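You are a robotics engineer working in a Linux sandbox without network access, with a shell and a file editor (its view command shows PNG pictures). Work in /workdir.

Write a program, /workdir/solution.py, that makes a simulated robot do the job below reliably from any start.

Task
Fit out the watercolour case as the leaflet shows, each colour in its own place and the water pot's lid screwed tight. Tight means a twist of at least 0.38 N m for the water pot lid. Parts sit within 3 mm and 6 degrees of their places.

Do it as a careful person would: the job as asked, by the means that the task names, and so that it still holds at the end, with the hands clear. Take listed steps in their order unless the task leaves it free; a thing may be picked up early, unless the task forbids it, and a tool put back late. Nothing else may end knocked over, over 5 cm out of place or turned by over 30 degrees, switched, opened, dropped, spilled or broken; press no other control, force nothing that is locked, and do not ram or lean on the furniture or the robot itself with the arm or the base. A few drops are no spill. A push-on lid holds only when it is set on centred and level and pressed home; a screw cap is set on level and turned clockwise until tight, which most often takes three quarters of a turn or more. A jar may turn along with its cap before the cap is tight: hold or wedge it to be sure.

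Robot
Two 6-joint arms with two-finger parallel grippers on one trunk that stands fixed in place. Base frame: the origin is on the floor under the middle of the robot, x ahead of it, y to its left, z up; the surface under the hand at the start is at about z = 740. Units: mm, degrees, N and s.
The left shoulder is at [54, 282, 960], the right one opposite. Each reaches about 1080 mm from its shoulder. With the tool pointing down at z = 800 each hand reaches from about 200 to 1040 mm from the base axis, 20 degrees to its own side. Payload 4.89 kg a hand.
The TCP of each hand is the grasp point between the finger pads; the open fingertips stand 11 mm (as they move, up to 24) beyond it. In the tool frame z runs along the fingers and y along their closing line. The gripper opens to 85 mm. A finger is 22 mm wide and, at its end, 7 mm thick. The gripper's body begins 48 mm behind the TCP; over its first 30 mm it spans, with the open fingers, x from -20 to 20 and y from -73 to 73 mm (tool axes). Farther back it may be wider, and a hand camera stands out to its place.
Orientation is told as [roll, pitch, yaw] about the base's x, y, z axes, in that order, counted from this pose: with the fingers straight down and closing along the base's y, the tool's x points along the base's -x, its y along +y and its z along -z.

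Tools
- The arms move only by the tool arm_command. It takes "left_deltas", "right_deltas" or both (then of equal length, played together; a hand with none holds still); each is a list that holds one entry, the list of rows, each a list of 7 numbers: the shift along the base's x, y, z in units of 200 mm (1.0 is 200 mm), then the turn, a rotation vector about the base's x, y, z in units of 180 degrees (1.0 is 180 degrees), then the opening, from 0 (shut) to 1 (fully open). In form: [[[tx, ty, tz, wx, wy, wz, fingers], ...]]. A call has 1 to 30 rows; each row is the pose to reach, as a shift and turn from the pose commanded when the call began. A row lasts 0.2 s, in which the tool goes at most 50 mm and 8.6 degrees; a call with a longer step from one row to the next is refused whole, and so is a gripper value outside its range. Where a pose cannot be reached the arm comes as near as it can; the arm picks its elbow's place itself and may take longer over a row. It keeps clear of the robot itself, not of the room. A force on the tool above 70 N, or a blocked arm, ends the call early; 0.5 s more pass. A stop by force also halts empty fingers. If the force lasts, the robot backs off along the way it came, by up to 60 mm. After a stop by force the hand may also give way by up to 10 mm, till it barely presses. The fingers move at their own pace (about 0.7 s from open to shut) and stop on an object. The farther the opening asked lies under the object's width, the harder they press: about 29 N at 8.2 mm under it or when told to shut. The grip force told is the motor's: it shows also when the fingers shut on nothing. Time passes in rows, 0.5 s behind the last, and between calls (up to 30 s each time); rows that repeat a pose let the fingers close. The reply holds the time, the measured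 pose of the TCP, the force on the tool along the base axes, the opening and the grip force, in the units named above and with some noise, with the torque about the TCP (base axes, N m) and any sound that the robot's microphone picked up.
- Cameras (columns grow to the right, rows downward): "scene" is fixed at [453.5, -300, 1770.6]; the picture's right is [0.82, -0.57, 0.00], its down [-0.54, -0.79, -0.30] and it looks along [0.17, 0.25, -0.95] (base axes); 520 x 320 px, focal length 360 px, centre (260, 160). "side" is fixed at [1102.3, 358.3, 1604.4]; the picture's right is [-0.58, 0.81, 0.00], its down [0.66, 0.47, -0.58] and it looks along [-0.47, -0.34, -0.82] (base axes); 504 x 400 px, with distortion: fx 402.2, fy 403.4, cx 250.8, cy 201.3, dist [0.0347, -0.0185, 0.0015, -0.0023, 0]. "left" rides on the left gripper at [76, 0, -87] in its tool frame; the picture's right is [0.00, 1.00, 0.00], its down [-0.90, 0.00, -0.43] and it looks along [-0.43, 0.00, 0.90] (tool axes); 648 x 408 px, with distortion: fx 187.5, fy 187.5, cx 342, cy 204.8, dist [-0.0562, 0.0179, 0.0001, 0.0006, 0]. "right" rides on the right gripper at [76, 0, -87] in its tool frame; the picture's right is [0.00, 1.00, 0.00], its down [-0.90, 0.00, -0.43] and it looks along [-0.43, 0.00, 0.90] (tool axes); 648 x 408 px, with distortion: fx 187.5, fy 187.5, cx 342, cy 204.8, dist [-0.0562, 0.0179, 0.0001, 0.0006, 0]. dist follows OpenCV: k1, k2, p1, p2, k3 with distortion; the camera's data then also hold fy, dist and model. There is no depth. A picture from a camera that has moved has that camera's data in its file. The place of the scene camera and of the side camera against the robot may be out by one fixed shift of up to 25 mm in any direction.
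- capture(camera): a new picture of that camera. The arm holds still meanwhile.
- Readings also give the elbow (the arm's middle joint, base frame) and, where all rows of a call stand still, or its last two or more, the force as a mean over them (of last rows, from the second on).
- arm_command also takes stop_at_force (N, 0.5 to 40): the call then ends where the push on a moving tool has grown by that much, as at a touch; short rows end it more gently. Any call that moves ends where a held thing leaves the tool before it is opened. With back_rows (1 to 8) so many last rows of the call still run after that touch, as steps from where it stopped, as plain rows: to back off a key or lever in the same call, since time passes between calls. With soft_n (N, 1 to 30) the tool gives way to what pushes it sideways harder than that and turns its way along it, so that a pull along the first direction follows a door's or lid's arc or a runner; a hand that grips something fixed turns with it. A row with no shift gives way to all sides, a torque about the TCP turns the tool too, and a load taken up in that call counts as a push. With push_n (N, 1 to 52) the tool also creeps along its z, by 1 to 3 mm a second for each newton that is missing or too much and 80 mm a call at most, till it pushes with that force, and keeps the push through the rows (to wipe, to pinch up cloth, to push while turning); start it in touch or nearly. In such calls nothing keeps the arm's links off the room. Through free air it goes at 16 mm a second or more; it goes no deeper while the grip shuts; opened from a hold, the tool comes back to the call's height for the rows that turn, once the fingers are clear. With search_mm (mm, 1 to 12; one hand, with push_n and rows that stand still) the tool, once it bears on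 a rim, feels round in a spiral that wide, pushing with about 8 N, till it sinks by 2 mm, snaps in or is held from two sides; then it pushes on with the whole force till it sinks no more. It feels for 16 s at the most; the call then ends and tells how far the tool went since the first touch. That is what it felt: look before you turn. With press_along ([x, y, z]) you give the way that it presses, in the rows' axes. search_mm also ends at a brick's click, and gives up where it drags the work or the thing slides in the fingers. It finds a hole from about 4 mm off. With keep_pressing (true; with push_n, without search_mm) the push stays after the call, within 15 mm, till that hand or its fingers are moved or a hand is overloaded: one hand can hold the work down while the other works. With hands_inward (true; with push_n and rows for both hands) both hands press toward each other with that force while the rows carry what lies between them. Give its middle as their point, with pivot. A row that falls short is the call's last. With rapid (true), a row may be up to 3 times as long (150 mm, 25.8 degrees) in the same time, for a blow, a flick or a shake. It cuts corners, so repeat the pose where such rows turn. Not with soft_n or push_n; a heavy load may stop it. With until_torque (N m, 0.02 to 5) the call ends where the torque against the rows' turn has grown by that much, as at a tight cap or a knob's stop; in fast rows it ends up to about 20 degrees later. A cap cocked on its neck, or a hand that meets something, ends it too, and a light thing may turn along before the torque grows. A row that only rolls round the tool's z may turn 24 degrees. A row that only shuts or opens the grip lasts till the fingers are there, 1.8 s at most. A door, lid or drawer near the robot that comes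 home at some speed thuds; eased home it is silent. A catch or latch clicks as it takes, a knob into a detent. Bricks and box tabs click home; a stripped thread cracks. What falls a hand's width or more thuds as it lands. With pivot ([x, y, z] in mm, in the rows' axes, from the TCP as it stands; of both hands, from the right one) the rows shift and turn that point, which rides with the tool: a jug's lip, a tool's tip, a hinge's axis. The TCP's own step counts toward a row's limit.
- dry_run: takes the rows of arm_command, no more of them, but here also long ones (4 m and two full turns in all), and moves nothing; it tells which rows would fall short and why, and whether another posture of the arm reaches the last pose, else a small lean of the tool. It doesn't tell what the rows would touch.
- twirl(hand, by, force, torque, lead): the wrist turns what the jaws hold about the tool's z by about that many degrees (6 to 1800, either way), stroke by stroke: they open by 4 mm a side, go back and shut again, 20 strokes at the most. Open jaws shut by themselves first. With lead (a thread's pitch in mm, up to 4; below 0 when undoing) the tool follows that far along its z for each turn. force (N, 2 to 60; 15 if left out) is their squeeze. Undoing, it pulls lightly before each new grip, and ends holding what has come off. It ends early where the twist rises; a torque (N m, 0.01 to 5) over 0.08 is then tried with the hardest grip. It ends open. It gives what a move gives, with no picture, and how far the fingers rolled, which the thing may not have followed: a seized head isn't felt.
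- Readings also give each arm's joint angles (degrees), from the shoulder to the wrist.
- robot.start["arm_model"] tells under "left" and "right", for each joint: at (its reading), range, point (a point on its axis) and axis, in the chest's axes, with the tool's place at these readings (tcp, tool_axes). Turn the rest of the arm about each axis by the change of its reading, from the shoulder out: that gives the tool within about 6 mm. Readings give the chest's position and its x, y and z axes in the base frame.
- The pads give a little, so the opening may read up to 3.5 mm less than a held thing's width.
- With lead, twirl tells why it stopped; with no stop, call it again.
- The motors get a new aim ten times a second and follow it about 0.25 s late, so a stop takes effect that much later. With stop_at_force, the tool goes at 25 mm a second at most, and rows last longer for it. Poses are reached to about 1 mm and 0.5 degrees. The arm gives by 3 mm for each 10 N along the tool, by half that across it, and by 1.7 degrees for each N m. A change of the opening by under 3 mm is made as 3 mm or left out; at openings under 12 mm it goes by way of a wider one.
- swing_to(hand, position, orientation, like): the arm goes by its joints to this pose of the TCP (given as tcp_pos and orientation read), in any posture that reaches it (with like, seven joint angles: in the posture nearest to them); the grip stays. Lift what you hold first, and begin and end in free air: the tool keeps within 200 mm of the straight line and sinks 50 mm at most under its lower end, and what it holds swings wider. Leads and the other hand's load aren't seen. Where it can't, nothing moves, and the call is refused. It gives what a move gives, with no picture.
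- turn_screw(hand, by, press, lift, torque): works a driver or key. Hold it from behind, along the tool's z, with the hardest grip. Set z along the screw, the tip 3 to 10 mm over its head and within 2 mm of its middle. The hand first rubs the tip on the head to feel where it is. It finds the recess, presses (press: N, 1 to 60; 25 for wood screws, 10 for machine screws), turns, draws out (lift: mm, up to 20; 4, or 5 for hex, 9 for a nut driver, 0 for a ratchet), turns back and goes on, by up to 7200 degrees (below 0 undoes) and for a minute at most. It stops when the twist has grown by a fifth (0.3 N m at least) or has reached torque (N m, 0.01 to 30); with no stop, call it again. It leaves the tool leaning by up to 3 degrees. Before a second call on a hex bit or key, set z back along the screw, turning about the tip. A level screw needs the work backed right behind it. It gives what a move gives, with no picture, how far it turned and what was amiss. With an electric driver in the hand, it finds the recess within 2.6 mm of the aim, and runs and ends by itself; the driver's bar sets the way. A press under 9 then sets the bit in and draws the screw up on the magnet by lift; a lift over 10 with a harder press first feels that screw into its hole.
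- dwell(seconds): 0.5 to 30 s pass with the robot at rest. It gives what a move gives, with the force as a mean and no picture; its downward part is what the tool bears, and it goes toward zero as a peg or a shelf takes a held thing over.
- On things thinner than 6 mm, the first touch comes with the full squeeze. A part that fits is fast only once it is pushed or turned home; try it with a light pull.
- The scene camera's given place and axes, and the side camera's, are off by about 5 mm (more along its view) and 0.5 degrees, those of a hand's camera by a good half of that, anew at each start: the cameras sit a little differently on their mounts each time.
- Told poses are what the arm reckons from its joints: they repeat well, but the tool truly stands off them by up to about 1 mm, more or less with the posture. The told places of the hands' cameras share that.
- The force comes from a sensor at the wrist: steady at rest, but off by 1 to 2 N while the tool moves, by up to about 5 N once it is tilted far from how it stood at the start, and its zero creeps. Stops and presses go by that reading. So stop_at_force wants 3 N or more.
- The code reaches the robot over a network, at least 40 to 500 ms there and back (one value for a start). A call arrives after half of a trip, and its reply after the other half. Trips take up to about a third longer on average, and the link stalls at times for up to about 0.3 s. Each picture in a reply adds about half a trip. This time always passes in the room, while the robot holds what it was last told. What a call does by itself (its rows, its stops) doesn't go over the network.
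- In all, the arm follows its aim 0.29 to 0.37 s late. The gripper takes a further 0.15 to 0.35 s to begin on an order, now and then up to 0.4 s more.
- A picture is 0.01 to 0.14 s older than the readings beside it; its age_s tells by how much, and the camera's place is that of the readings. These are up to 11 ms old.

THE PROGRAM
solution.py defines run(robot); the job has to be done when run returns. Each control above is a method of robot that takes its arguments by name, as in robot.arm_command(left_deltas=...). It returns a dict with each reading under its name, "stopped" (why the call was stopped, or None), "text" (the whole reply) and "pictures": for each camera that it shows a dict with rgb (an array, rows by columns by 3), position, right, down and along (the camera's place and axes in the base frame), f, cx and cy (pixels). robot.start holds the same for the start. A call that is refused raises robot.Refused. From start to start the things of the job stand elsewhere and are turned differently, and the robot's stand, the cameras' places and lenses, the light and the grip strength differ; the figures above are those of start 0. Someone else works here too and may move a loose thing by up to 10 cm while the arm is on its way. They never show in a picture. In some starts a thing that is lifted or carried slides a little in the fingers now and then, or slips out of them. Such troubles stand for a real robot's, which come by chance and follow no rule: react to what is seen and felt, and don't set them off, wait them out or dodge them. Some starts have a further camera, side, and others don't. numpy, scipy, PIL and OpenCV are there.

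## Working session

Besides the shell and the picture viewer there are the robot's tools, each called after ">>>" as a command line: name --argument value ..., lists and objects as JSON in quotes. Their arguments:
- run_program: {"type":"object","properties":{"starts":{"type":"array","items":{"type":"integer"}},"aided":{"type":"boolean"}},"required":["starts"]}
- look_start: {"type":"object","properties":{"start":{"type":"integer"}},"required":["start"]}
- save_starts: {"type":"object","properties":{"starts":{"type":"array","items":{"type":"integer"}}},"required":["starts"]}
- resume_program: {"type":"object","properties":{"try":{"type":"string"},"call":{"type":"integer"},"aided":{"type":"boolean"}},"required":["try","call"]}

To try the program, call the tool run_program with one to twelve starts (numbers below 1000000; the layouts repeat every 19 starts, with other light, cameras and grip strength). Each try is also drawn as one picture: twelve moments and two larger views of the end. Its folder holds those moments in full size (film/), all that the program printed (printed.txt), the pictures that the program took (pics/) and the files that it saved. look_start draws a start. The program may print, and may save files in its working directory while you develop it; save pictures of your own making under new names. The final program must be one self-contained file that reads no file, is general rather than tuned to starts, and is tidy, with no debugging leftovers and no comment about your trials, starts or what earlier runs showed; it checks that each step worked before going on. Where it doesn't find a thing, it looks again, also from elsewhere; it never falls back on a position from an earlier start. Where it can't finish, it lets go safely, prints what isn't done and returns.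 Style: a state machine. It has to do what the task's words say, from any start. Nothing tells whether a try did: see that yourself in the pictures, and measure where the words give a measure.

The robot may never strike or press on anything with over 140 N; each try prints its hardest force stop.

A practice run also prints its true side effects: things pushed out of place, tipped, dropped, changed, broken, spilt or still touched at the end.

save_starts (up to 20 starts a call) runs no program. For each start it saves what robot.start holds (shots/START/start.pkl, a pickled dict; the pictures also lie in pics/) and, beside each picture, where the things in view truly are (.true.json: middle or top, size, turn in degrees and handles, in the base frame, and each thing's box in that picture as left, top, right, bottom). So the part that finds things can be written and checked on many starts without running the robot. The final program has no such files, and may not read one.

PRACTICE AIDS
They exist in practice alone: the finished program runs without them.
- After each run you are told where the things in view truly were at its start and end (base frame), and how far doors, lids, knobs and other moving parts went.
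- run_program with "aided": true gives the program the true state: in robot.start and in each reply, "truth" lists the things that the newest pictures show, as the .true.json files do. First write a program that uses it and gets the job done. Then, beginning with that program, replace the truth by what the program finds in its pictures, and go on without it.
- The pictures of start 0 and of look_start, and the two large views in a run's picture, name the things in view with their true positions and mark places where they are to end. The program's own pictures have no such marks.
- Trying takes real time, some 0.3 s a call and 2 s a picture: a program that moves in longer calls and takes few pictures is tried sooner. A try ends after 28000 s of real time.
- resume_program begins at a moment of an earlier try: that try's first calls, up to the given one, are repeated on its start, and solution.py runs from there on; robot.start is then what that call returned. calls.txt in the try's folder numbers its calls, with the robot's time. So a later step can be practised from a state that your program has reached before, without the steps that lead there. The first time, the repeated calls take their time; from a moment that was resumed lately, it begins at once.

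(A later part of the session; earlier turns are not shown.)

>>> run_program --starts '[6,7,8,9,10,11,12,13,15,16,17,18]' --aided true

```text
start 6: the program ran to its end; ended at 5 s after 3 calls; force stops 0; side effects: none; picture: runs/017_start6/film.png
truly, at the start (base frame, mm): watercolour case middle [815.0, 40.0, 760.0], turned -90.0 degrees; pan rail middle [680.0, -245.0, 753.0], turned -90.0 degrees; white paint pan middle [827.0, 382.0, 756.0], turned 87.0 degrees; yellow paint pan middle [739.0, 523.0, 747.0], turned -63.0 degrees; orange paint pan middle [881.0, 486.0, 749.0], turned -15.0 degrees; red paint pan middle [632.0, 156.0, 753.0], turned -67.0 degrees; pink paint pan middle [641.0, 460.0, 756.0], turned 59.0 degrees; purple paint pan middle [629.0, 329.0, 752.0], turned 38.0 degrees; pan rail middle [760.0, -350.0, 753.0], turned 69.0 degrees; blue paint pan middle [692.0, 176.0, 756.0], turned -149.0 degrees; teal paint pan middle [816.0, 442.0, 756.0], turned 136.0 degrees; green paint pan middle [903.0, 361.0, 756.0], turned -177.0 degrees; beige paint pan middle [715.0, 339.0, 756.0], turned 79.0 degrees; brown paint pan middle [814.0, 283.0, 756.0], turned -79.0 degrees; black paint pan middle [877.0, 427.0, 756.0], turned 136.0 degrees; china mixing dish middle [861.0, -372.0, 756.0], turned -63.0 degrees
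truly, at the end (base frame, mm): watercolour case middle [815.0, 40.0, 760.0], turned -90.0 degrees; pan rail middle [680.0, -245.0, 753.0], turned -90.0 degrees; white paint pan middle [827.0, 382.0, 756.0], turned 87.0 degrees; yellow paint pan middle [739.0, 523.0, 747.0], turned -63.0 degrees; orange paint pan middle [881.0, 486.0, 749.0], turned -15.0 degrees; red paint pan middle [632.0, 156.0, 753.0], turned -67.0 degrees; pink paint pan middle [641.0, 460.0, 756.0], turned 59.0 degrees; purple paint pan middle [629.0, 329.0, 752.0], turned 38.0 degrees; pan rail middle [760.0, -350.0, 753.0], turned 69.0 degrees; blue paint pan middle [692.0, 176.0, 756.0], turned -149.0 degrees; teal paint pan middle [816.0, 442.0, 756.0], turned 136.0 degrees; green paint pan middle [903.0, 361.0, 756.0], turned -177.0 degrees; beige paint pan middle [715.0, 339.0, 756.0], turned 79.0 degrees; brown paint pan middle [814.0, 283.0, 756.0], turned -79.0 degrees; black paint pan middle [877.0, 427.0, 756.0], turned 136.0 degrees; china mixing dish middle [861.0, -372.0, 756.0], turned -63.0 degrees
lution.py", line 1913, in g
    try: r=f(j)
           ~^^^
  File "solution.py", line 1529, in set_up
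    case = self.find_case(self.left)
  File "solution.py", line 1502, in find_case
    views.append(arm.look())
                 ~~~~~~~~^^
  File "solution.py", line 1896, in _lk
    v=_look(a); j=_S['job']; p=j.part; sc=j.scene
  File "solution.py", line 1225, in look
    self.read(reply)
    ~~~~~~~~~^^^^^^^
  File "solution.py", line 1109, in read
    roll, pitch, yaw = reply[f'{self.name}_orientation']
                       ~~~~~^^^^^^^^^^^^^^^^^^^^^^^^^^^^
KeyError: 'left_orientation'

t 4.6 cpu 1

start 7: the program ran to its end; ended at 5 s after 3 calls; force stops 0; side effects: none; picture: runs/017_start7/film.png
truly, at the start (base frame, mm): watercolour case middle [665.0, -10.0, 760.0], turned -90.0 degrees; pan rail middle [530.0, -295.0, 753.0], turned -90.0 degrees; white paint pan middle [769.0, 186.0, 756.0], turned -101.0 degrees; yellow paint pan middle [561.0, 343.0, 756.0], turned 6.0 degrees; orange paint pan middle [663.0, 409.0, 756.0], turned 30.0 degrees; red paint pan middle [561.0, 229.0, 756.0], turned 69.0 degrees; pink paint pan middle [500.0, 329.0, 756.0], turned -80.0 degrees; purple paint pan middle [616.0, 425.0, 754.0], turned -129.0 degrees; pan rail middle [600.0, -295.0, 753.0], turned -90.0 degrees; blue paint pan middle [630.0, 274.0, 756.0], turned -84.0 degrees; teal paint pan middle [485.0, 285.0, 754.0], turned -120.0 degrees; green paint pan middle [553.0, 439.0, 747.0], turned -176.0 degrees; beige paint pan middle [728.0, 411.0, 756.0], turned -81.0 degrees; brown paint pan middle [672.0, 462.0, 747.0], turned 157.0 degrees; black paint pan middle [722.0, 318.0, 756.0], turned -87.0 degrees; china mixing dish middle [673.0, -409.0, 756.0], turned -30.0 degrees
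truly, at the end (base frame, mm): watercolour case middle [665.0, -10.0, 760.0], turned -90.0 degrees; pan rail middle [530.0, -295.0, 753.0], turned -90.0 degrees; white paint pan middle [769.0, 186.0, 756.0], turned -101.0 degrees; yellow paint pan middle [561.0, 343.0, 756.0], turned 6.0 degrees; orange paint pan middle [663.0, 409.0, 756.0], turned 30.0 degrees; red paint pan middle [561.0, 229.0, 756.0], turned 69.0 degrees; pink paint pan middle [500.0, 329.0, 756.0], turned -80.0 degrees; purple paint pan middle [616.0, 425.0, 754.0], turned -129.0 degrees; pan rail middle [600.0, -295.0, 753.0], turned -90.0 degrees; blue paint pan middle [630.0, 274.0, 756.0], turned -84.0 degrees; teal paint pan middle [485.0, 285.0, 754.0], turned -120.0 degrees; green paint pan middle [553.0, 439.0, 747.0], turned -176.0 degrees; beige paint pan middle [728.0, 411.0, 756.0], turned -81.0 degrees; brown paint pan middle [672.0, 462.0, 747.0], turned 157.0 degrees; black paint pan middle [722.0, 318.0, 756.0], turned -87.0 degrees; china mixing dish middle [673.0, -409.0, 756.0], turned -30.0 degrees
lution.py", line 1913, in g
    try: r=f(j)
           ~^^^
  File "solution.py", line 1529, in set_up
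    case = self.find_case(self.left)
  File "solution.py", line 1502, in find_case
    views.append(arm.look())
                 ~~~~~~~~^^
  File "solution.py", line 1896, in _lk
    v=_look(a); j=_S['job']; p=j.part; sc=j.scene
  File "solution.py", line 1225, in look
    self.read(reply)
    ~~~~~~~~~^^^^^^^
  File "solution.py", line 1109, in read
    roll, pitch, yaw = reply[f'{self.name}_orientation']
                       ~~~~~^^^^^^^^^^^^^^^^^^^^^^^^^^^^
KeyError: 'left_orientation'

t 4.5 cpu 0

start 8: the program ran to its end; ended at 5 s after 3 calls; force stops 0; side effects: none; picture: runs/017_start8/film.png
truly, at the start (base frame, mm): watercolour case middle [815.0, 40.0, 760.0], turned -90.0 degrees; pan rail middle [689.0, -296.0, 753.0], turned -96.0 degrees; white paint pan middle [645.0, 433.0, 756.0], turned 141.0 degrees; yellow paint pan middle [679.0, 158.0, 756.0], turned -103.0 degrees; orange paint pan middle [897.0, 227.0, 756.0], turned 104.0 degrees; red paint pan middle [728.0, 279.0, 756.0], turned -137.0 degrees; pink paint pan middle [753.0, 348.0, 756.0], turned -176.0 degrees; purple paint pan middle [866.0, 372.0, 756.0], turned -109.0 degrees; pan rail middle [750.0, -245.0, 753.0], turned -90.0 degrees; blue paint pan middle [799.0, 329.0, 756.0], turned 176.0 degrees; teal paint pan middle [837.0, 476.0, 754.0], turned -45.0 degrees; green paint pan middle [647.0, 271.0, 756.0], turned 167.0 degrees; beige paint pan middle [643.0, 488.0, 747.0], turned 81.0 degrees; brown paint pan middle [628.0, 319.0, 747.0], turned 0.0 degrees; black paint pan middle [890.0, 433.0, 756.0], turned -13.0 degrees; china mixing dish middle [831.0, -351.0, 756.0], turned 100.0 degrees
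truly, at the end (base frame, mm): watercolour case middle [815.0, 40.0, 760.0], turned -90.0 degrees; pan rail middle [689.0, -296.0, 753.0], turned -96.0 degrees; white paint pan middle [645.0, 433.0, 756.0], turned 141.0 degrees; yellow paint pan middle [679.0, 158.0, 756.0], turned -103.0 degrees; orange paint pan middle [897.0, 227.0, 756.0], turned 104.0 degrees; red paint pan middle [728.0, 279.0, 756.0], turned -137.0 degrees; pink paint pan middle [753.0, 348.0, 756.0], turned -176.0 degrees; purple paint pan middle [866.0, 372.0, 756.0], turned -109.0 degrees; pan rail middle [750.0, -245.0, 753.0], turned -90.0 degrees; blue paint pan middle [799.0, 329.0, 756.0], turned 176.0 degrees; teal paint pan middle [837.0, 476.0, 754.0], turned -45.0 degrees; green paint pan middle [647.0, 271.0, 756.0], turned 167.0 degrees; beige paint pan middle [643.0, 488.0, 747.0], turned 81.0 degrees; brown paint pan middle [628.0, 319.0, 747.0], turned 0.0 degrees; black paint pan middle [890.0, 433.0, 756.0], turned -13.0 degrees; china mixing dish middle [831.0, -351.0, 756.0], turned 100.0 degrees
lution.py", line 1913, in g
    try: r=f(j)
           ~^^^
  File "solution.py", line 1529, in set_up
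    case = self.find_case(self.left)
  File "solution.py", line 1502, in find_case
    views.append(arm.look())
                 ~~~~~~~~^^
  File "solution.py", line 1896, in _lk
    v=_look(a); j=_S['job']; p=j.part; sc=j.scene
  File "solution.py", line 1225, in look
    self.read(reply)
    ~~~~~~~~~^^^^^^^
  File "solution.py", line 1109, in read
    roll, pitch, yaw = reply[f'{self.name}_orientation']
                       ~~~~~^^^^^^^^^^^^^^^^^^^^^^^^^^^^
KeyError: 'left_orientation'

t 4.3 cpu 0

start 9: the program ran to its end; ended at 4 s after 3 calls; force stops 0; side effects: none; picture: runs/017_start9/film.png
truly, at the start (base frame, mm): watercolour case middle [715.0, -160.0, 760.0], turned -90.0 degrees; pan rail middle [580.0, -445.0, 753.0], turned -90.0 degrees; white paint pan middle [772.0, 132.0, 756.0], turned 115.0 degrees; yellow paint pan middle [625.0, 41.0, 756.0], turned 71.0 degrees; orange paint pan middle [738.0, 343.0, 747.0], turned 170.0 degrees; red paint pan middle [571.0, 54.0, 756.0], turned 5.0 degrees; pink paint pan middle [523.0, 137.0, 749.0], turned 36.0 degrees; purple paint pan middle [734.0, 63.0, 756.0], turned 133.0 degrees; pan rail middle [650.0, -445.0, 753.0], turned -90.0 degrees; blue paint pan middle [564.0, -20.0, 756.0], turned -173.0 degrees; teal paint pan middle [739.0, 209.0, 756.0], turned 30.0 degrees; green paint pan middle [595.0, 157.0, 756.0], turned -168.0 degrees; beige paint pan middle [701.0, 156.0, 756.0], turned -125.0 degrees; brown paint pan middle [559.0, 264.0, 756.0], turned -137.0 degrees; black paint pan middle [519.0, 203.0, 749.0], turned -94.0 degrees; china mixing dish middle [782.0, -423.0, 756.0], turned 121.0 degrees
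truly, at the end (base frame, mm): watercolour case middle [715.0, -160.0, 760.0], turned -90.0 degrees; pan rail middle [580.0, -445.0, 753.0], turned -90.0 degrees; white paint pan middle [772.0, 132.0, 756.0], turned 115.0 degrees; yellow paint pan middle [625.0, 41.0, 756.0], turned 71.0 degrees; orange paint pan middle [738.0, 343.0, 747.0], turned 170.0 degrees; red paint pan middle [571.0, 54.0, 756.0], turned 5.0 degrees; pink paint pan middle [523.0, 137.0, 749.0], turned 36.0 degrees; purple paint pan middle [734.0, 63.0, 756.0], turned 133.0 degrees; pan rail middle [650.0, -445.0, 753.0], turned -90.0 degrees; blue paint pan middle [564.0, -20.0, 756.0], turned -173.0 degrees; teal paint pan middle [739.0, 209.0, 756.0], turned 30.0 degrees; green paint pan middle [595.0, 157.0, 756.0], turned -168.0 degrees; beige paint pan middle [701.0, 156.0, 756.0], turned -125.0 degrees; brown paint pan middle [559.0, 264.0, 756.0], turned -137.0 degrees; black paint pan middle [519.0, 203.0, 749.0], turned -94.0 degrees; china mixing dish middle [782.0, -423.0, 756.0], turned 121.0 degrees
lution.py", line 1913, in g
    try: r=f(j)
           ~^^^
  File "solution.py", line 1529, in set_up
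    case = self.find_case(self.left)
  File "solution.py", line 1502, in find_case
    views.append(arm.look())
                 ~~~~~~~~^^
  File "solution.py", line 1896, in _lk
    v=_look(a); j=_S['job']; p=j.part; sc=j.scene
  File "solution.py", line 1225, in look
    self.read(reply)
    ~~~~~~~~~^^^^^^^
  File "solution.py", line 1109, in read
    roll, pitch, yaw = reply[f'{self.name}_orientation']
                       ~~~~~^^^^^^^^^^^^^^^^^^^^^^^^^^^^
KeyError: 'left_orientation'

t 3.7 cpu 1

start 10: the program ran to its end; ended at 5 s after 3 calls; force stops 0; side effects: none; picture: runs/017_start10/film.png
truly, at the start (base frame, mm): watercolour case middle [665.0, 40.0, 760.0], turned -90.0 degrees; pan rail middle [499.0, -294.0, 753.0], turned -101.0 degrees; white paint pan middle [563.0, 464.0, 756.0], turned 34.0 degrees; yellow paint pan middle [651.0, 393.0, 756.0], turned 106.0 degrees; orange paint pan middle [591.0, 516.0, 747.0], turned -18.0 degrees; red paint pan middle [642.0, 344.0, 756.0], turned 117.0 degrees; pink paint pan middle [493.0, 386.0, 756.0], turned 163.0 degrees; purple paint pan middle [745.0, 545.0, 747.0], turned -87.0 degrees; pan rail middle [606.0, -349.0, 753.0], turned 75.0 degrees; blue paint pan middle [514.0, 437.0, 756.0], turned -167.0 degrees; teal paint pan middle [690.0, 515.0, 747.0], turned -84.0 degrees; green paint pan middle [579.0, 340.0, 756.0], turned -12.0 degrees; beige paint pan middle [601.0, 273.0, 756.0], turned -161.0 degrees; brown paint pan middle [724.0, 462.0, 756.0], turned 33.0 degrees; black paint pan middle [513.0, 197.0, 756.0], turned -79.0 degrees; china mixing dish middle [728.0, -377.0, 756.0], turned -120.0 degrees
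truly, at the end (base frame, mm): watercolour case middle [665.0, 40.0, 760.0], turned -90.0 degrees; pan rail middle [499.0, -294.0, 753.0], turned -101.0 degrees; white paint pan middle [563.0, 464.0, 756.0], turned 34.0 degrees; yellow paint pan middle [651.0, 393.0, 756.0], turned 106.0 degrees; orange paint pan middle [591.0, 516.0, 747.0], turned -18.0 degrees; red paint pan middle [642.0, 344.0, 756.0], turned 117.0 degrees; pink paint pan middle [493.0, 386.0, 756.0], turned 163.0 degrees; purple paint pan middle [745.0, 545.0, 747.0], turned -87.0 degrees; pan rail middle [606.0, -349.0, 753.0], turned 75.0 degrees; blue paint pan middle [514.0, 437.0, 756.0], turned -167.0 degrees; teal paint pan middle [690.0, 515.0, 747.0], turned -84.0 degrees; green paint pan middle [579.0, 340.0, 756.0], turned -12.0 degrees; beige paint pan middle [601.0, 273.0, 756.0], turned -161.0 degrees; brown paint pan middle [724.0, 462.0, 756.0], turned 33.0 degrees; black paint pan middle [513.0, 197.0, 756.0], turned -79.0 degrees; china mixing dish middle [728.0, -377.0, 756.0], turned -120.0 degrees
lution.py", line 1913, in g
    try: r=f(j)
           ~^^^
  File "solution.py", line 1529, in set_up
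    case = self.find_case(self.left)
  File "solution.py", line 1502, in find_case
    views.append(arm.look())
                 ~~~~~~~~^^
  File "solution.py", line 1896, in _lk
    v=_look(a); j=_S['job']; p=j.part; sc=j.scene
  File "solution.py", line 1225, in look
    self.read(reply)
    ~~~~~~~~~^^^^^^^
  File "solution.py", line 1109, in read
    roll, pitch, yaw = reply[f'{self.name}_orientation']
                       ~~~~~^^^^^^^^^^^^^^^^^^^^^^^^^^^^
KeyError: 'left_orientation'

t 4.5 cpu 0

start 11: the program ran to its end; ended at 6 s after 3 calls; force stops 0; side effects: none; picture: runs/017_start11/film.png
truly, at the start (base frame, mm): watercolour case middle [715.0, 40.0, 760.0], turned -90.0 degrees; pan rail middle [578.0, -314.0, 753.0], turned 80.0 degrees; white paint pan middle [749.0, 248.0, 756.0], turned 116.0 degrees; yellow paint pan middle [562.0, 210.0, 756.0], turned 115.0 degrees; orange paint pan middle [529.0, 423.0, 752.0], turned 109.0 degrees; red paint pan middle [799.0, 508.0, 747.0], turned -169.0 degrees; pink paint pan middle [712.0, 426.0, 756.0], turned -132.0 degrees; purple paint pan middle [667.0, 292.0, 756.0], turned 160.0 degrees; pan rail middle [650.0, -245.0, 753.0], turned -90.0 degrees; blue paint pan middle [622.0, 541.0, 747.0], turned -95.0 degrees; teal paint pan middle [568.0, 164.0, 756.0], turned 45.0 degrees; green paint pan middle [576.0, 256.0, 756.0], turned 98.0 degrees; beige paint pan middle [687.0, 541.0, 747.0], turned 48.0 degrees; brown paint pan middle [785.0, 437.0, 756.0], turned 124.0 degrees; black paint pan middle [713.0, 296.0, 756.0], turned 97.0 degrees; china mixing dish middle [752.0, -360.0, 756.0], turned -94.0 degrees
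truly, at the end (base frame, mm): watercolour case middle [715.0, 40.0, 760.0], turned -90.0 degrees; pan rail middle [578.0, -314.0, 753.0], turned 80.0 degrees; white paint pan middle [749.0, 248.0, 756.0], turned 116.0 degrees; yellow paint pan middle [562.0, 210.0, 756.0], turned 115.0 degrees; orange paint pan middle [529.0, 423.0, 752.0], turned 109.0 degrees; red paint pan middle [799.0, 508.0, 747.0], turned -169.0 degrees; pink paint pan middle [712.0, 426.0, 756.0], turned -132.0 degrees; purple paint pan middle [667.0, 292.0, 756.0], turned 160.0 degrees; pan rail middle [650.0, -245.0, 753.0], turned -90.0 degrees; blue paint pan middle [622.0, 541.0, 747.0], turned -95.0 degrees; teal paint pan middle [568.0, 164.0, 756.0], turned 45.0 degrees; green paint pan middle [576.0, 256.0, 756.0], turned 98.0 degrees; beige paint pan middle [687.0, 541.0, 747.0], turned 48.0 degrees; brown paint pan middle [785.0, 437.0, 756.0], turned 124.0 degrees; black paint pan middle [713.0, 296.0, 756.0], turned 97.0 degrees; china mixing dish middle [752.0, -360.0, 756.0], turned -94.0 degrees
lution.py", line 1913, in g
    try: r=f(j)
           ~^^^
  File "solution.py", line 1529, in set_up
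    case = self.find_case(self.left)
  File "solution.py", line 1502, in find_case
    views.append(arm.look())
                 ~~~~~~~~^^
  File "solution.py", line 1896, in _lk
    v=_look(a); j=_S['job']; p=j.part; sc=j.scene
  File "solution.py", line 1225, in look
    self.read(reply)
    ~~~~~~~~~^^^^^^^
  File "solution.py", line 1109, in read
    roll, pitch, yaw = reply[f'{self.name}_orientation']
                       ~~~~~^^^^^^^^^^^^^^^^^^^^^^^^^^^^
KeyError: 'left_orientation'

t 5.2 cpu 0

start 12: the program ran to its end; ended at 4 s after 3 calls; force stops 0; side effects: none; picture: runs/017_start12/film.png
truly, at the start (base frame, mm): watercolour case middle [665.0, -60.0, 760.0], turned -90.0 degrees; pan rail middle [530.0, -345.0, 753.0], turned -90.0 degrees; white paint pan middle [668.0, 164.0, 756.0], turned -1.0 degrees; yellow paint pan middle [475.0, 268.0, 747.0], turned 23.0 degrees; orange paint pan middle [538.0, 314.0, 756.0], turned -64.0 degrees; red paint pan middle [587.0, 139.0, 756.0], turned 56.0 degrees; pink paint pan middle [643.0, 386.0, 751.0], turned 164.0 degrees; purple paint pan middle [481.0, 34.0, 752.0], turned 53.0 degrees; pan rail middle [599.0, -322.0, 753.0], turned 103.0 degrees; blue paint pan middle [740.0, 381.0, 747.0], turned 89.0 degrees; teal paint pan middle [710.0, 271.0, 756.0], turned 32.0 degrees; green paint pan middle [743.0, 324.0, 756.0], turned 94.0 degrees; beige paint pan middle [555.0, 207.0, 756.0], turned 177.0 degrees; brown paint pan middle [651.0, 116.0, 756.0], turned 91.0 degrees; black paint pan middle [483.0, 389.0, 747.0], turned -48.0 degrees; china mixing dish middle [662.0, -471.0, 756.0], turned -177.0 degrees
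truly, at the end (base frame, mm): watercolour case middle [665.0, -60.0, 760.0], turned -90.0 degrees; pan rail middle [530.0, -345.0, 753.0], turned -90.0 degrees; white paint pan middle [668.0, 164.0, 756.0], turned -1.0 degrees; yellow paint pan middle [475.0, 268.0, 747.0], turned 23.0 degrees; orange paint pan middle [538.0, 314.0, 756.0], turned -64.0 degrees; red paint pan middle [587.0, 139.0, 756.0], turned 56.0 degrees; pink paint pan middle [643.0, 386.0, 751.0], turned 164.0 degrees; purple paint pan middle [481.0, 34.0, 752.0], turned 53.0 degrees; pan rail middle [599.0, -322.0, 753.0], turned 103.0 degrees; blue paint pan middle [740.0, 381.0, 747.0], turned 89.0 degrees; teal paint pan middle [710.0, 271.0, 756.0], turned 32.0 degrees; green paint pan middle [743.0, 324.0, 756.0], turned 94.0 degrees; beige paint pan middle [555.0, 207.0, 756.0], turned 177.0 degrees; brown paint pan middle [651.0, 116.0, 756.0], turned 91.0 degrees; black paint pan middle [483.0, 389.0, 747.0], turned -48.0 degrees; china mixing dish middle [662.0, -471.0, 756.0], turned -177.0 degrees
lution.py", line 1913, in g
    try: r=f(j)
           ~^^^
  File "solution.py", line 1529, in set_up
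    case = self.find_case(self.left)
  File "solution.py", line 1502, in find_case
    views.append(arm.look())
                 ~~~~~~~~^^
  File "solution.py", line 1896, in _lk
    v=_look(a); j=_S['job']; p=j.part; sc=j.scene
  File "solution.py", line 1225, in look
    self.read(reply)
    ~~~~~~~~~^^^^^^^
  File "solution.py", line 1109, in read
    roll, pitch, yaw = reply[f'{self.name}_orientation']
                       ~~~~~^^^^^^^^^^^^^^^^^^^^^^^^^^^^
KeyError: 'left_orientation'

t 3.9 cpu 1

start 13: the program ran to its end; ended at 3 s after 3 calls; force stops 0; side effects: none; picture: runs/017_start13/film.png
truly, at the start (base frame, mm): watercolour case middle [815.0, -160.0, 760.0], turned -90.0 degrees; pan rail middle [715.0, -581.0, 753.0], turned 13.0 degrees; white paint pan middle [850.0, 315.0, 747.0], turned 133.0 degrees; yellow paint pan middle [651.0, -22.0, 756.0], turned 168.0 degrees; orange paint pan middle [765.0, 180.0, 756.0], turned -74.0 degrees; red paint pan middle [823.0, 24.0, 756.0], turned 171.0 degrees; pink paint pan middle [666.0, 47.0, 756.0], turned -76.0 degrees; purple paint pan middle [669.0, 261.0, 756.0], turned -22.0 degrees; pan rail middle [706.0, -447.0, 753.0], turned 82.0 degrees; blue paint pan middle [799.0, 290.0, 747.0], turned 107.0 degrees; teal paint pan middle [731.0, 33.0, 756.0], turned 51.0 degrees; green paint pan middle [842.0, 161.0, 756.0], turned 15.0 degrees; beige paint pan middle [890.0, 21.0, 756.0], turned -111.0 degrees; brown paint pan middle [825.0, 103.0, 756.0], turned -52.0 degrees; black paint pan middle [895.0, 148.0, 756.0], turned 126.0 degrees; china mixing dish middle [874.0, -517.0, 756.0], turned -177.0 degrees
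truly, at the end (base frame, mm): watercolour case middle [815.0, -160.0, 760.0], turned -90.0 degrees; pan rail middle [715.0, -581.0, 753.0], turned 13.0 degrees; white paint pan middle [850.0, 315.0, 747.0], turned 133.0 degrees; yellow paint pan middle [651.0, -22.0, 756.0], turned 168.0 degrees; orange paint pan middle [765.0, 180.0, 756.0], turned -74.0 degrees; red paint pan middle [823.0, 24.0, 756.0], turned 171.0 degrees; pink paint pan middle [666.0, 47.0, 756.0], turned -76.0 degrees; purple paint pan middle [669.0, 261.0, 756.0], turned -22.0 degrees; pan rail middle [706.0, -447.0, 753.0], turned 82.0 degrees; blue paint pan middle [799.0, 290.0, 747.0], turned 107.0 degrees; teal paint pan middle [731.0, 33.0, 756.0], turned 51.0 degrees; green paint pan middle [842.0, 161.0, 756.0], turned 15.0 degrees; beige paint pan middle [890.0, 21.0, 756.0], turned -111.0 degrees; brown paint pan middle [825.0, 103.0, 756.0], turned -52.0 degrees; black paint pan middle [895.0, 148.0, 756.0], turned 126.0 degrees; china mixing dish middle [874.0, -517.0, 756.0], turned -177.0 degrees
lution.py", line 1913, in g
    try: r=f(j)
           ~^^^
  File "solution.py", line 1529, in set_up
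    case = self.find_case(self.left)
  File "solution.py", line 1502, in find_case
    views.append(arm.look())
                 ~~~~~~~~^^
  File "solution.py", line 1896, in _lk
    v=_look(a); j=_S['job']; p=j.part; sc=j.scene
  File "solution.py", line 1225, in look
    self.read(reply)
    ~~~~~~~~~^^^^^^^
  File "solution.py", line 1109, in read
    roll, pitch, yaw = reply[f'{self.name}_orientation']
                       ~~~~~^^^^^^^^^^^^^^^^^^^^^^^^^^^^
KeyError: 'left_orientation'

t 3.2 cpu 0

start 15: the program ran to its end; ended at 5 s after 3 calls; force stops 0; side effects: none; picture: runs/017_start15/film.png
truly, at the start (base frame, mm): watercolour case middle [665.0, -60.0, 760.0], turned -90.0 degrees; pan rail middle [530.0, -345.0, 753.0], turned -90.0 degrees; white paint pan middle [673.0, 336.0, 756.0], turned 155.0 degrees; yellow paint pan middle [483.0, 187.0, 753.0], turned 140.0 degrees; orange paint pan middle [721.0, 362.0, 756.0], turned 120.0 degrees; red paint pan middle [734.0, 324.0, 756.0], turned 88.0 degrees; pink paint pan middle [507.0, 249.0, 756.0], turned -104.0 degrees; purple paint pan middle [530.0, 334.0, 756.0], turned 135.0 degrees; pan rail middle [600.0, -345.0, 753.0], turned -90.0 degrees; blue paint pan middle [677.0, 262.0, 756.0], turned -129.0 degrees; teal paint pan middle [504.0, 102.0, 756.0], turned -15.0 degrees; green paint pan middle [494.0, 388.0, 747.0], turned -65.0 degrees; beige paint pan middle [571.0, 358.0, 756.0], turned 0.0 degrees; brown paint pan middle [692.0, 187.0, 756.0], turned -71.0 degrees; black paint pan middle [587.0, 168.0, 756.0], turned 100.0 degrees; china mixing dish middle [731.0, -425.0, 756.0], turned 127.0 degrees
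truly, at the end (base frame, mm): watercolour case middle [665.0, -60.0, 760.0], turned -90.0 degrees; pan rail middle [530.0, -345.0, 753.0], turned -90.0 degrees; white paint pan middle [673.0, 336.0, 756.0], turned 155.0 degrees; yellow paint pan middle [483.0, 187.0, 753.0], turned 140.0 degrees; orange paint pan middle [721.0, 362.0, 756.0], turned 120.0 degrees; red paint pan middle [734.0, 324.0, 756.0], turned 88.0 degrees; pink paint pan middle [507.0, 249.0, 756.0], turned -104.0 degrees; purple paint pan middle [530.0, 334.0, 756.0], turned 135.0 degrees; pan rail middle [600.0, -345.0, 753.0], turned -90.0 degrees; blue paint pan middle [677.0, 262.0, 756.0], turned -129.0 degrees; teal paint pan middle [504.0, 102.0, 756.0], turned -15.0 degrees; green paint pan middle [494.0, 388.0, 747.0], turned -65.0 degrees; beige paint pan middle [571.0, 358.0, 756.0], turned 0.0 degrees; brown paint pan middle [692.0, 187.0, 756.0], turned -71.0 degrees; black paint pan middle [587.0, 168.0, 756.0], turned 100.0 degrees; china mixing dish middle [731.0, -425.0, 756.0], turned 127.0 degrees
lution.py", line 1913, in g
    try: r=f(j)
           ~^^^
  File "solution.py", line 1529, in set_up
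    case = self.find_case(self.left)
  File "solution.py", line 1502, in find_case
    views.append(arm.look())
                 ~~~~~~~~^^
  File "solution.py", line 1896, in _lk
    v=_look(a); j=_S['job']; p=j.part; sc=j.scene
  File "solution.py", line 1225, in look
    self.read(reply)
    ~~~~~~~~~^^^^^^^
  File "solution.py", line 1109, in read
    roll, pitch, yaw = reply[f'{self.name}_orientation']
                       ~~~~~^^^^^^^^^^^^^^^^^^^^^^^^^^^^
KeyError: 'left_orientation'

t 4.0 cpu 0

start 16: the program ran to its end; ended at 3 s after 3 calls; force stops 0; side effects: none; picture: runs/017_start16/film.png
truly, at the start (base frame, mm): watercolour case middle [815.0, -110.0, 760.0], turned -90.0 degrees; pan rail middle [680.0, -395.0, 753.0], turned -90.0 degrees; white paint pan middle [914.0, 80.0, 756.0], turned 12.0 degrees; yellow paint pan middle [696.0, 254.0, 756.0], turned 61.0 degrees; orange paint pan middle [845.0, 317.0, 756.0], turned -129.0 degrees; red paint pan middle [678.0, 158.0, 756.0], turned -32.0 degrees; pink paint pan middle [802.0, 220.0, 756.0], turned 108.0 degrees; purple paint pan middle [644.0, 310.0, 756.0], turned 12.0 degrees; pan rail middle [750.0, -395.0, 753.0], turned -90.0 degrees; blue paint pan middle [628.0, 69.0, 752.0], turned -95.0 degrees; teal paint pan middle [645.0, 208.0, 756.0], turned 134.0 degrees; green paint pan middle [740.0, 135.0, 756.0], turned 127.0 degrees; beige paint pan middle [692.0, 62.0, 756.0], turned -40.0 degrees; brown paint pan middle [807.0, 76.0, 756.0], turned -31.0 degrees; black paint pan middle [814.0, 398.0, 747.0], turned -24.0 degrees; china mixing dish middle [882.0, -470.0, 756.0], turned 65.0 degrees
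truly, at the end (base frame, mm): watercolour case middle [815.0, -110.0, 760.0], turned -90.0 degrees; pan rail middle [680.0, -395.0, 753.0], turned -90.0 degrees; white paint pan middle [914.0, 80.0, 756.0], turned 12.0 degrees; yellow paint pan middle [696.0, 254.0, 756.0], turned 61.0 degrees; orange paint pan middle [845.0, 317.0, 756.0], turned -129.0 degrees; red paint pan middle [678.0, 158.0, 756.0], turned -32.0 degrees; pink paint pan middle [802.0, 220.0, 756.0], turned 108.0 degrees; purple paint pan middle [644.0, 310.0, 756.0], turned 12.0 degrees; pan rail middle [750.0, -395.0, 753.0], turned -90.0 degrees; blue paint pan middle [628.0, 69.0, 752.0], turned -95.0 degrees; teal paint pan middle [645.0, 208.0, 756.0], turned 134.0 degrees; green paint pan middle [740.0, 135.0, 756.0], turned 127.0 degrees; beige paint pan middle [692.0, 62.0, 756.0], turned -40.0 degrees; brown paint pan middle [807.0, 76.0, 756.0], turned -31.0 degrees; black paint pan middle [814.0, 398.0, 747.0], turned -24.0 degrees; china mixing dish middle [882.0, -470.0, 756.0], turned 65.0 degrees
lution.py", line 1913, in g
    try: r=f(j)
           ~^^^
  File "solution.py", line 1529, in set_up
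    case = self.find_case(self.left)
  File "solution.py", line 1502, in find_case
    views.append(arm.look())
                 ~~~~~~~~^^
  File "solution.py", line 1896, in _lk
    v=_look(a); j=_S['job']; p=j.part; sc=j.scene
  File "solution.py", line 1225, in look
    self.read(reply)
    ~~~~~~~~~^^^^^^^
  File "solution.py", line 1109, in read
    roll, pitch, yaw = reply[f'{self.name}_orientation']
                       ~~~~~^^^^^^^^^^^^^^^^^^^^^^^^^^^^
KeyError: 'left_orientation'

t 3.3 cpu 0

start 17: the program ran to its end; ended at 6 s after 3 calls; force stops 0; side effects: none; picture: runs/017_start17/film.png
truly, at the start (base frame, mm): watercolour case middle [715.0, -10.0, 760.0], turned -90.0 degrees; pan rail middle [580.0, -295.0, 753.0], turned -90.0 degrees; white paint pan middle [520.0, 289.0, 747.0], turned 178.0 degrees; yellow paint pan middle [618.0, 405.0, 756.0], turned -127.0 degrees; orange paint pan middle [792.0, 356.0, 756.0], turned -87.0 degrees; red paint pan middle [625.0, 253.0, 756.0], turned -54.0 degrees; pink paint pan middle [672.0, 413.0, 756.0], turned -124.0 degrees; purple paint pan middle [786.0, 408.0, 756.0], turned 98.0 degrees; pan rail middle [650.0, -295.0, 753.0], turned -90.0 degrees; blue paint pan middle [647.0, 484.0, 747.0], turned -46.0 degrees; teal paint pan middle [731.0, 262.0, 756.0], turned -150.0 degrees; green paint pan middle [742.0, 179.0, 756.0], turned -39.0 degrees; beige paint pan middle [742.0, 377.0, 756.0], turned 0.0 degrees; brown paint pan middle [574.0, 261.0, 756.0], turned 113.0 degrees; black paint pan middle [619.0, 319.0, 756.0], turned -15.0 degrees; china mixing dish middle [774.0, -439.0, 756.0], turned -26.0 degrees
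truly, at the end (base frame, mm): watercolour case middle [715.0, -10.0, 760.0], turned -90.0 degrees; pan rail middle [580.0, -295.0, 753.0], turned -90.0 degrees; white paint pan middle [520.0, 289.0, 747.0], turned 178.0 degrees; yellow paint pan middle [618.0, 405.0, 756.0], turned -127.0 degrees; orange paint pan middle [792.0, 356.0, 756.0], turned -87.0 degrees; red paint pan middle [625.0, 253.0, 756.0], turned -54.0 degrees; pink paint pan middle [672.0, 413.0, 756.0], turned -124.0 degrees; purple paint pan middle [786.0, 408.0, 756.0], turned 98.0 degrees; pan rail middle [650.0, -295.0, 753.0], turned -90.0 degrees; blue paint pan middle [647.0, 484.0, 747.0], turned -46.0 degrees; teal paint pan middle [731.0, 262.0, 756.0], turned -150.0 degrees; green paint pan middle [742.0, 179.0, 756.0], turned -39.0 degrees; beige paint pan middle [742.0, 377.0, 756.0], turned 0.0 degrees; brown paint pan middle [574.0, 261.0, 756.0], turned 113.0 degrees; black paint pan middle [619.0, 319.0, 756.0], turned -15.0 degrees; china mixing dish middle [774.0, -439.0, 756.0], turned -26.0 degrees
lution.py", line 1913, in g
    try: r=f(j)
           ~^^^
  File "solution.py", line 1529, in set_up
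    case = self.find_case(self.left)
  File "solution.py", line 1502, in find_case
    views.append(arm.look())
                 ~~~~~~~~^^
  File "solution.py", line 1896, in _lk
    v=_look(a); j=_S['job']; p=j.part; sc=j.scene
  File "solution.py", line 1225, in look
    self.read(reply)
    ~~~~~~~~~^^^^^^^
  File "solution.py", line 1109, in read
    roll, pitch, yaw = reply[f'{self.name}_orientation']
                       ~~~~~^^^^^^^^^^^^^^^^^^^^^^^^^^^^
KeyError: 'left_orientation'

t 4.9 cpu 1

start 18: the program ran to its end; ended at 5 s after 3 calls; force stops 0; side effects: none; picture: runs/017_start18/film.png
truly, at the start (base frame, mm): watercolour case middle [715.0, 40.0, 760.0], turned -90.0 degrees; pan rail middle [580.0, -245.0, 753.0], turned -90.0 degrees; white paint pan middle [736.0, 337.0, 756.0], turned -87.0 degrees; yellow paint pan middle [614.0, 281.0, 756.0], turned -125.0 degrees; orange paint pan middle [733.0, 387.0, 756.0], turned -27.0 degrees; red paint pan middle [777.0, 255.0, 756.0], turned -66.0 degrees; pink paint pan middle [670.0, 524.0, 747.0], turned 51.0 degrees; purple paint pan middle [795.0, 383.0, 756.0], turned -76.0 degrees; pan rail middle [650.0, -245.0, 753.0], turned -90.0 degrees; blue paint pan middle [615.0, 490.0, 747.0], turned 83.0 degrees; teal paint pan middle [770.0, 537.0, 747.0], turned -160.0 degrees; green paint pan middle [527.0, 483.0, 747.0], turned -36.0 degrees; beige paint pan middle [547.0, 375.0, 756.0], turned -46.0 degrees; brown paint pan middle [548.0, 222.0, 756.0], turned -10.0 degrees; black paint pan middle [682.0, 460.0, 756.0], turned 128.0 degrees; china mixing dish middle [756.0, -281.0, 756.0], turned -166.0 degrees
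truly, at the end (base frame, mm): watercolour case middle [715.0, 40.0, 760.0], turned -90.0 degrees; pan rail middle [580.0, -245.0, 753.0], turned -90.0 degrees; white paint pan middle [736.0, 337.0, 756.0], turned -87.0 degrees; yellow paint pan middle [614.0, 281.0, 756.0], turned -125.0 degrees; orange paint pan middle [733.0, 387.0, 756.0], turned -27.0 degrees; red paint pan middle [777.0, 255.0, 756.0], turned -66.0 degrees; pink paint pan middle [670.0, 524.0, 747.0], turned 51.0 degrees; purple paint pan middle [795.0, 383.0, 756.0], turned -76.0 degrees; pan rail middle [650.0, -245.0, 753.0], turned -90.0 degrees; blue paint pan middle [615.0, 490.0, 747.0], turned 83.0 degrees; teal paint pan middle [770.0, 537.0, 747.0], turned -160.0 degrees; green paint pan middle [527.0, 483.0, 747.0], turned -36.0 degrees; beige paint pan middle [547.0, 375.0, 756.0], turned -46.0 degrees; brown paint pan middle [548.0, 222.0, 756.0], turned -10.0 degrees; black paint pan middle [682.0, 460.0, 756.0], turned 128.0 degrees; china mixing dish middle [756.0, -281.0, 756.0], turned -166.0 degrees
lution.py", line 1913, in g
    try: r=f(j)
           ~^^^
  File "solution.py", line 1529, in set_up
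    case = self.find_case(self.left)
  File "solution.py", line 1502, in find_case
    views.append(arm.look())
                 ~~~~~~~~^^
  File "solution.py", line 1896, in _lk
    v=_look(a); j=_S['job']; p=j.part; sc=j.scene
  File "solution.py", line 1225, in look
    self.read(reply)
    ~~~~~~~~~^^^^^^^
  File "solution.py", line 1109, in read
    roll, pitch, yaw = reply[f'{self.name}_orientation']
                       ~~~~~^^^^^^^^^^^^^^^^^^^^^^^^^^^^
KeyError: 'left_orientation'

t 4.4 cpu 1
```

```bash
cd /workdir && cat src/7_arm.py
```

```text
# ---------------------------------------------------------------- the arms

class Setback(Exception):
    """Something went otherwise than planned."""


class Arm:
    """One arm: its readings, its commanded pose (aim), its reach and its camera."""

    def __init__(self, robot, name):
        start = robot.start
        self.robot, self.name, self.side = robot, name, 1 if name == 'left' else -1
        self.shoulder = np.add(start['arm_model'][name]['point'][0], start['chest position'])
        self.mount, self.wood = np.eye(4), np.ones(3)
        self.read(start)
        self.aim, self.opening = self.pose, FULL_OPENING

    def read(self, reply):
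        roll, pitch, yaw = reply[f'{self.name}_orientation']
        self.pose = shift(reply[f'{self.name}_tcp_pos']) @ spin(yaw) @ turn(pitch * Y) @ turn(roll * X) @ DOWN
        self.width, self.squeeze = reply[f'{self.name}_width'], reply[f'{self.name}_grasp_force']
        self.torque = np.array(reply[f'{self.name}_wrist_torque'])

    def wrist(self, position, axis):
        """For a TCP and tool axis: the wrist's joints, its middle link's direction and the arm's stretch."""
        joint = position - 242 * axis
        x, y, _ = joint - self.shoulder
        azimuth = np.arctan2(y, x) + self.side * np.arcsin(134 / max(np.hypot(x, y), 134))
        across = np.array([-np.sin(azimuth), np.cos(azimuth), 0])
        link = unit(np.cross(axis, across))
        way = joint - 100 * link - self.shoulder
        joints = joint - np.array([0 * link, 100 * link, 100 * link - 127 * self.side * across])
        return joints, link, np.linalg.norm(way - (way @ across) * across)

    def roll(self, tool):
        """The last joint's angle at this pose."""
        _, link, _ = self.wrist(place_of(tool), tool[:3, 2])
        return np.degrees(np.arctan2(-link @ tool[:3, 1], -link @ tool[:3, 0]))

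    def posed(self, position, axis, roll):
        _, link, _ = self.wrist(position, axis)
        tool = shift(position)
        tool[:3, :3] = np.c_[-link, np.cross(link, axis), axis]
        return tool @ spin(-roll)

    def reaches(self, tool, slack=0):
        return self.wrist(place_of(tool), tool[:3, 2])[2] < 809 + slack and abs(self.roll(tool)) < 168 + slack

    def room(self, tool, obstacles, limit, load=()):
        """How far the hand, the wrist and a load stay from the obstacles at this pose, up to a limit."""
        points = np.vstack([hand_points(round(self.opening)), np.reshape(load, (-1, 3))])
        joints = self.wrist(place_of(tool), tool[:3, 2])[0]
        return min(obstacles.gap(carry(tool, points), limit), obstacles.gap(joints, limit + 60) - 60)

    def drawn_in(self, tool):
        """The pose, moved toward the shoulder as far as the arm's length demands."""
        joints, _, stretch = self.wrist(place_of(tool), tool[:3, 2])
        return shift(unit((self.shoulder - joints[0]) * [1, 1, 0]) * 1.1 * max(0, stretch - 806)) @ tool

    def line(self, start, goal, step, arc=8):
        """Poses along a straight line, in steps that a row can take and with the roll kept in range."""
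        ends = np.array([[*place_of(pose), *pose[:3, 2], self.roll(pose)] for pose in (start, goal)])
        count = max(1, int(np.ceil(np.linalg.norm(ends[1, :3] - ends[0, :3]) / step)))
        while True:
            poses = [self.posed(p[:3], unit(p[3:6]), p[6]) for p in np.linspace(*ends, count + 1)]
            widest = max(angle_apart(a, b) for a, b in zip(poses, poses[1:]))
            if widest < arc + 0.2:
                return poses[1:]
            count = int(count * widest / arc) + 1

    def play(self, poses, **options):
        """Runs through poses in as few calls as may be; tells whether a stop that was asked for ended it."""
        while poses:
            batch = list(itertools.takewhile(lambda pose: angle_apart(self.aim, pose) < 150, poses[:30]))
            rows = [[*place_of(pose - self.aim) / 200, *turn_of(pose @ inverse(self.aim)) / 180,
                     self.opening / FULL_OPENING] for pose in batch]
            try:
                reply = self.robot.arm_command(**{f'{self.name}_deltas': [np.array(rows).tolist()]}, **options)
            except self.robot.Refused as refusal:
                raise Setback(f'a move was refused: {refusal}') from refusal
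            self.read(reply)
            poses, self.aim = poses[len(batch):], batch[-1]
            if reply['stopped']:
                self.aim = self.pose
                if 'asked' in reply['stopped'] or 'search_mm' in options and 'sank' in reply['stopped']:
                    return True
                raise Setback(reply['stopped'])
        return False

    def go(self, *goals, step=45):
        """Moves through free air, pausing at each corner."""
        self.play([pose for start, goal in zip((self.aim,) + goals, goals) for pose in self.line(start, goal, step) + [goal]])
        error = place_of(self.pose - self.aim)
        if np.linalg.norm(error) > 5 or angle_apart(self.pose, self.aim) > 4:
            self.aim = self.pose
            raise Setback(f'the {self.name} arm fell short')
        self.aim = shift(0.3 * error) @ self.aim

    def withdraw(self, way):
        """Leaves what it has touched, gently at first."""
        near = shift(9 * unit(way)) @ self.aim
        self.play(self.line(self.aim, near, 3) + self.line(near, self.drawn_in(shift(way) @ self.aim), 15))
        self.aim = self.pose

    def feel(self, goal, creep, step, force):
        """Moves toward a goal, in short steps over the last stretch; tells whether something was touched."""
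        way = place_of(goal - self.aim)
        near = shift(-unit(way) * min(creep, 0.9 * np.linalg.norm(way))) @ goal
        return self.play(self.line(self.aim, near, 4.5) + self.line(near, goal, step), stop_at_force=force)

    def press(self, poses, force, **options):
        """Runs through poses while pushing along the tool, then takes the push off; gives the torque under it."""
        ended = self.play(poses, push_n=force, **options)
        torque = self.torque
        if not ended:
            self.aim = self.pose @ shift(0.3 * force * Z)
            self.play([self.pose])
        return torque

    def idle_torque(self):
        """The mean of a few readings at rest."""
        readings = []
        for _ in range(4):
            self.play([self.aim])
            readings.append(self.torque)
        return np.mean(readings, 0)

    def set_jaws(self, opening):
        self.opening = float(np.clip(opening, 0, FULL_OPENING))
        self.play([self.aim] * 2)

    def look(self):
        """A picture, with the camera placed by the tool's reading so that seeing and gripping agree."""
        reply = self.robot.capture(camera=self.name)
        self.read(reply)
        picture = dict(reply['pictures'][self.name], position=carry(self.pose, CAMERA_AT))
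        hand = moved(self.pose, finger_blocks(self.width) + palm_blocks(self.width))
        return View(picture, self.mount, hand, self.wood)
```

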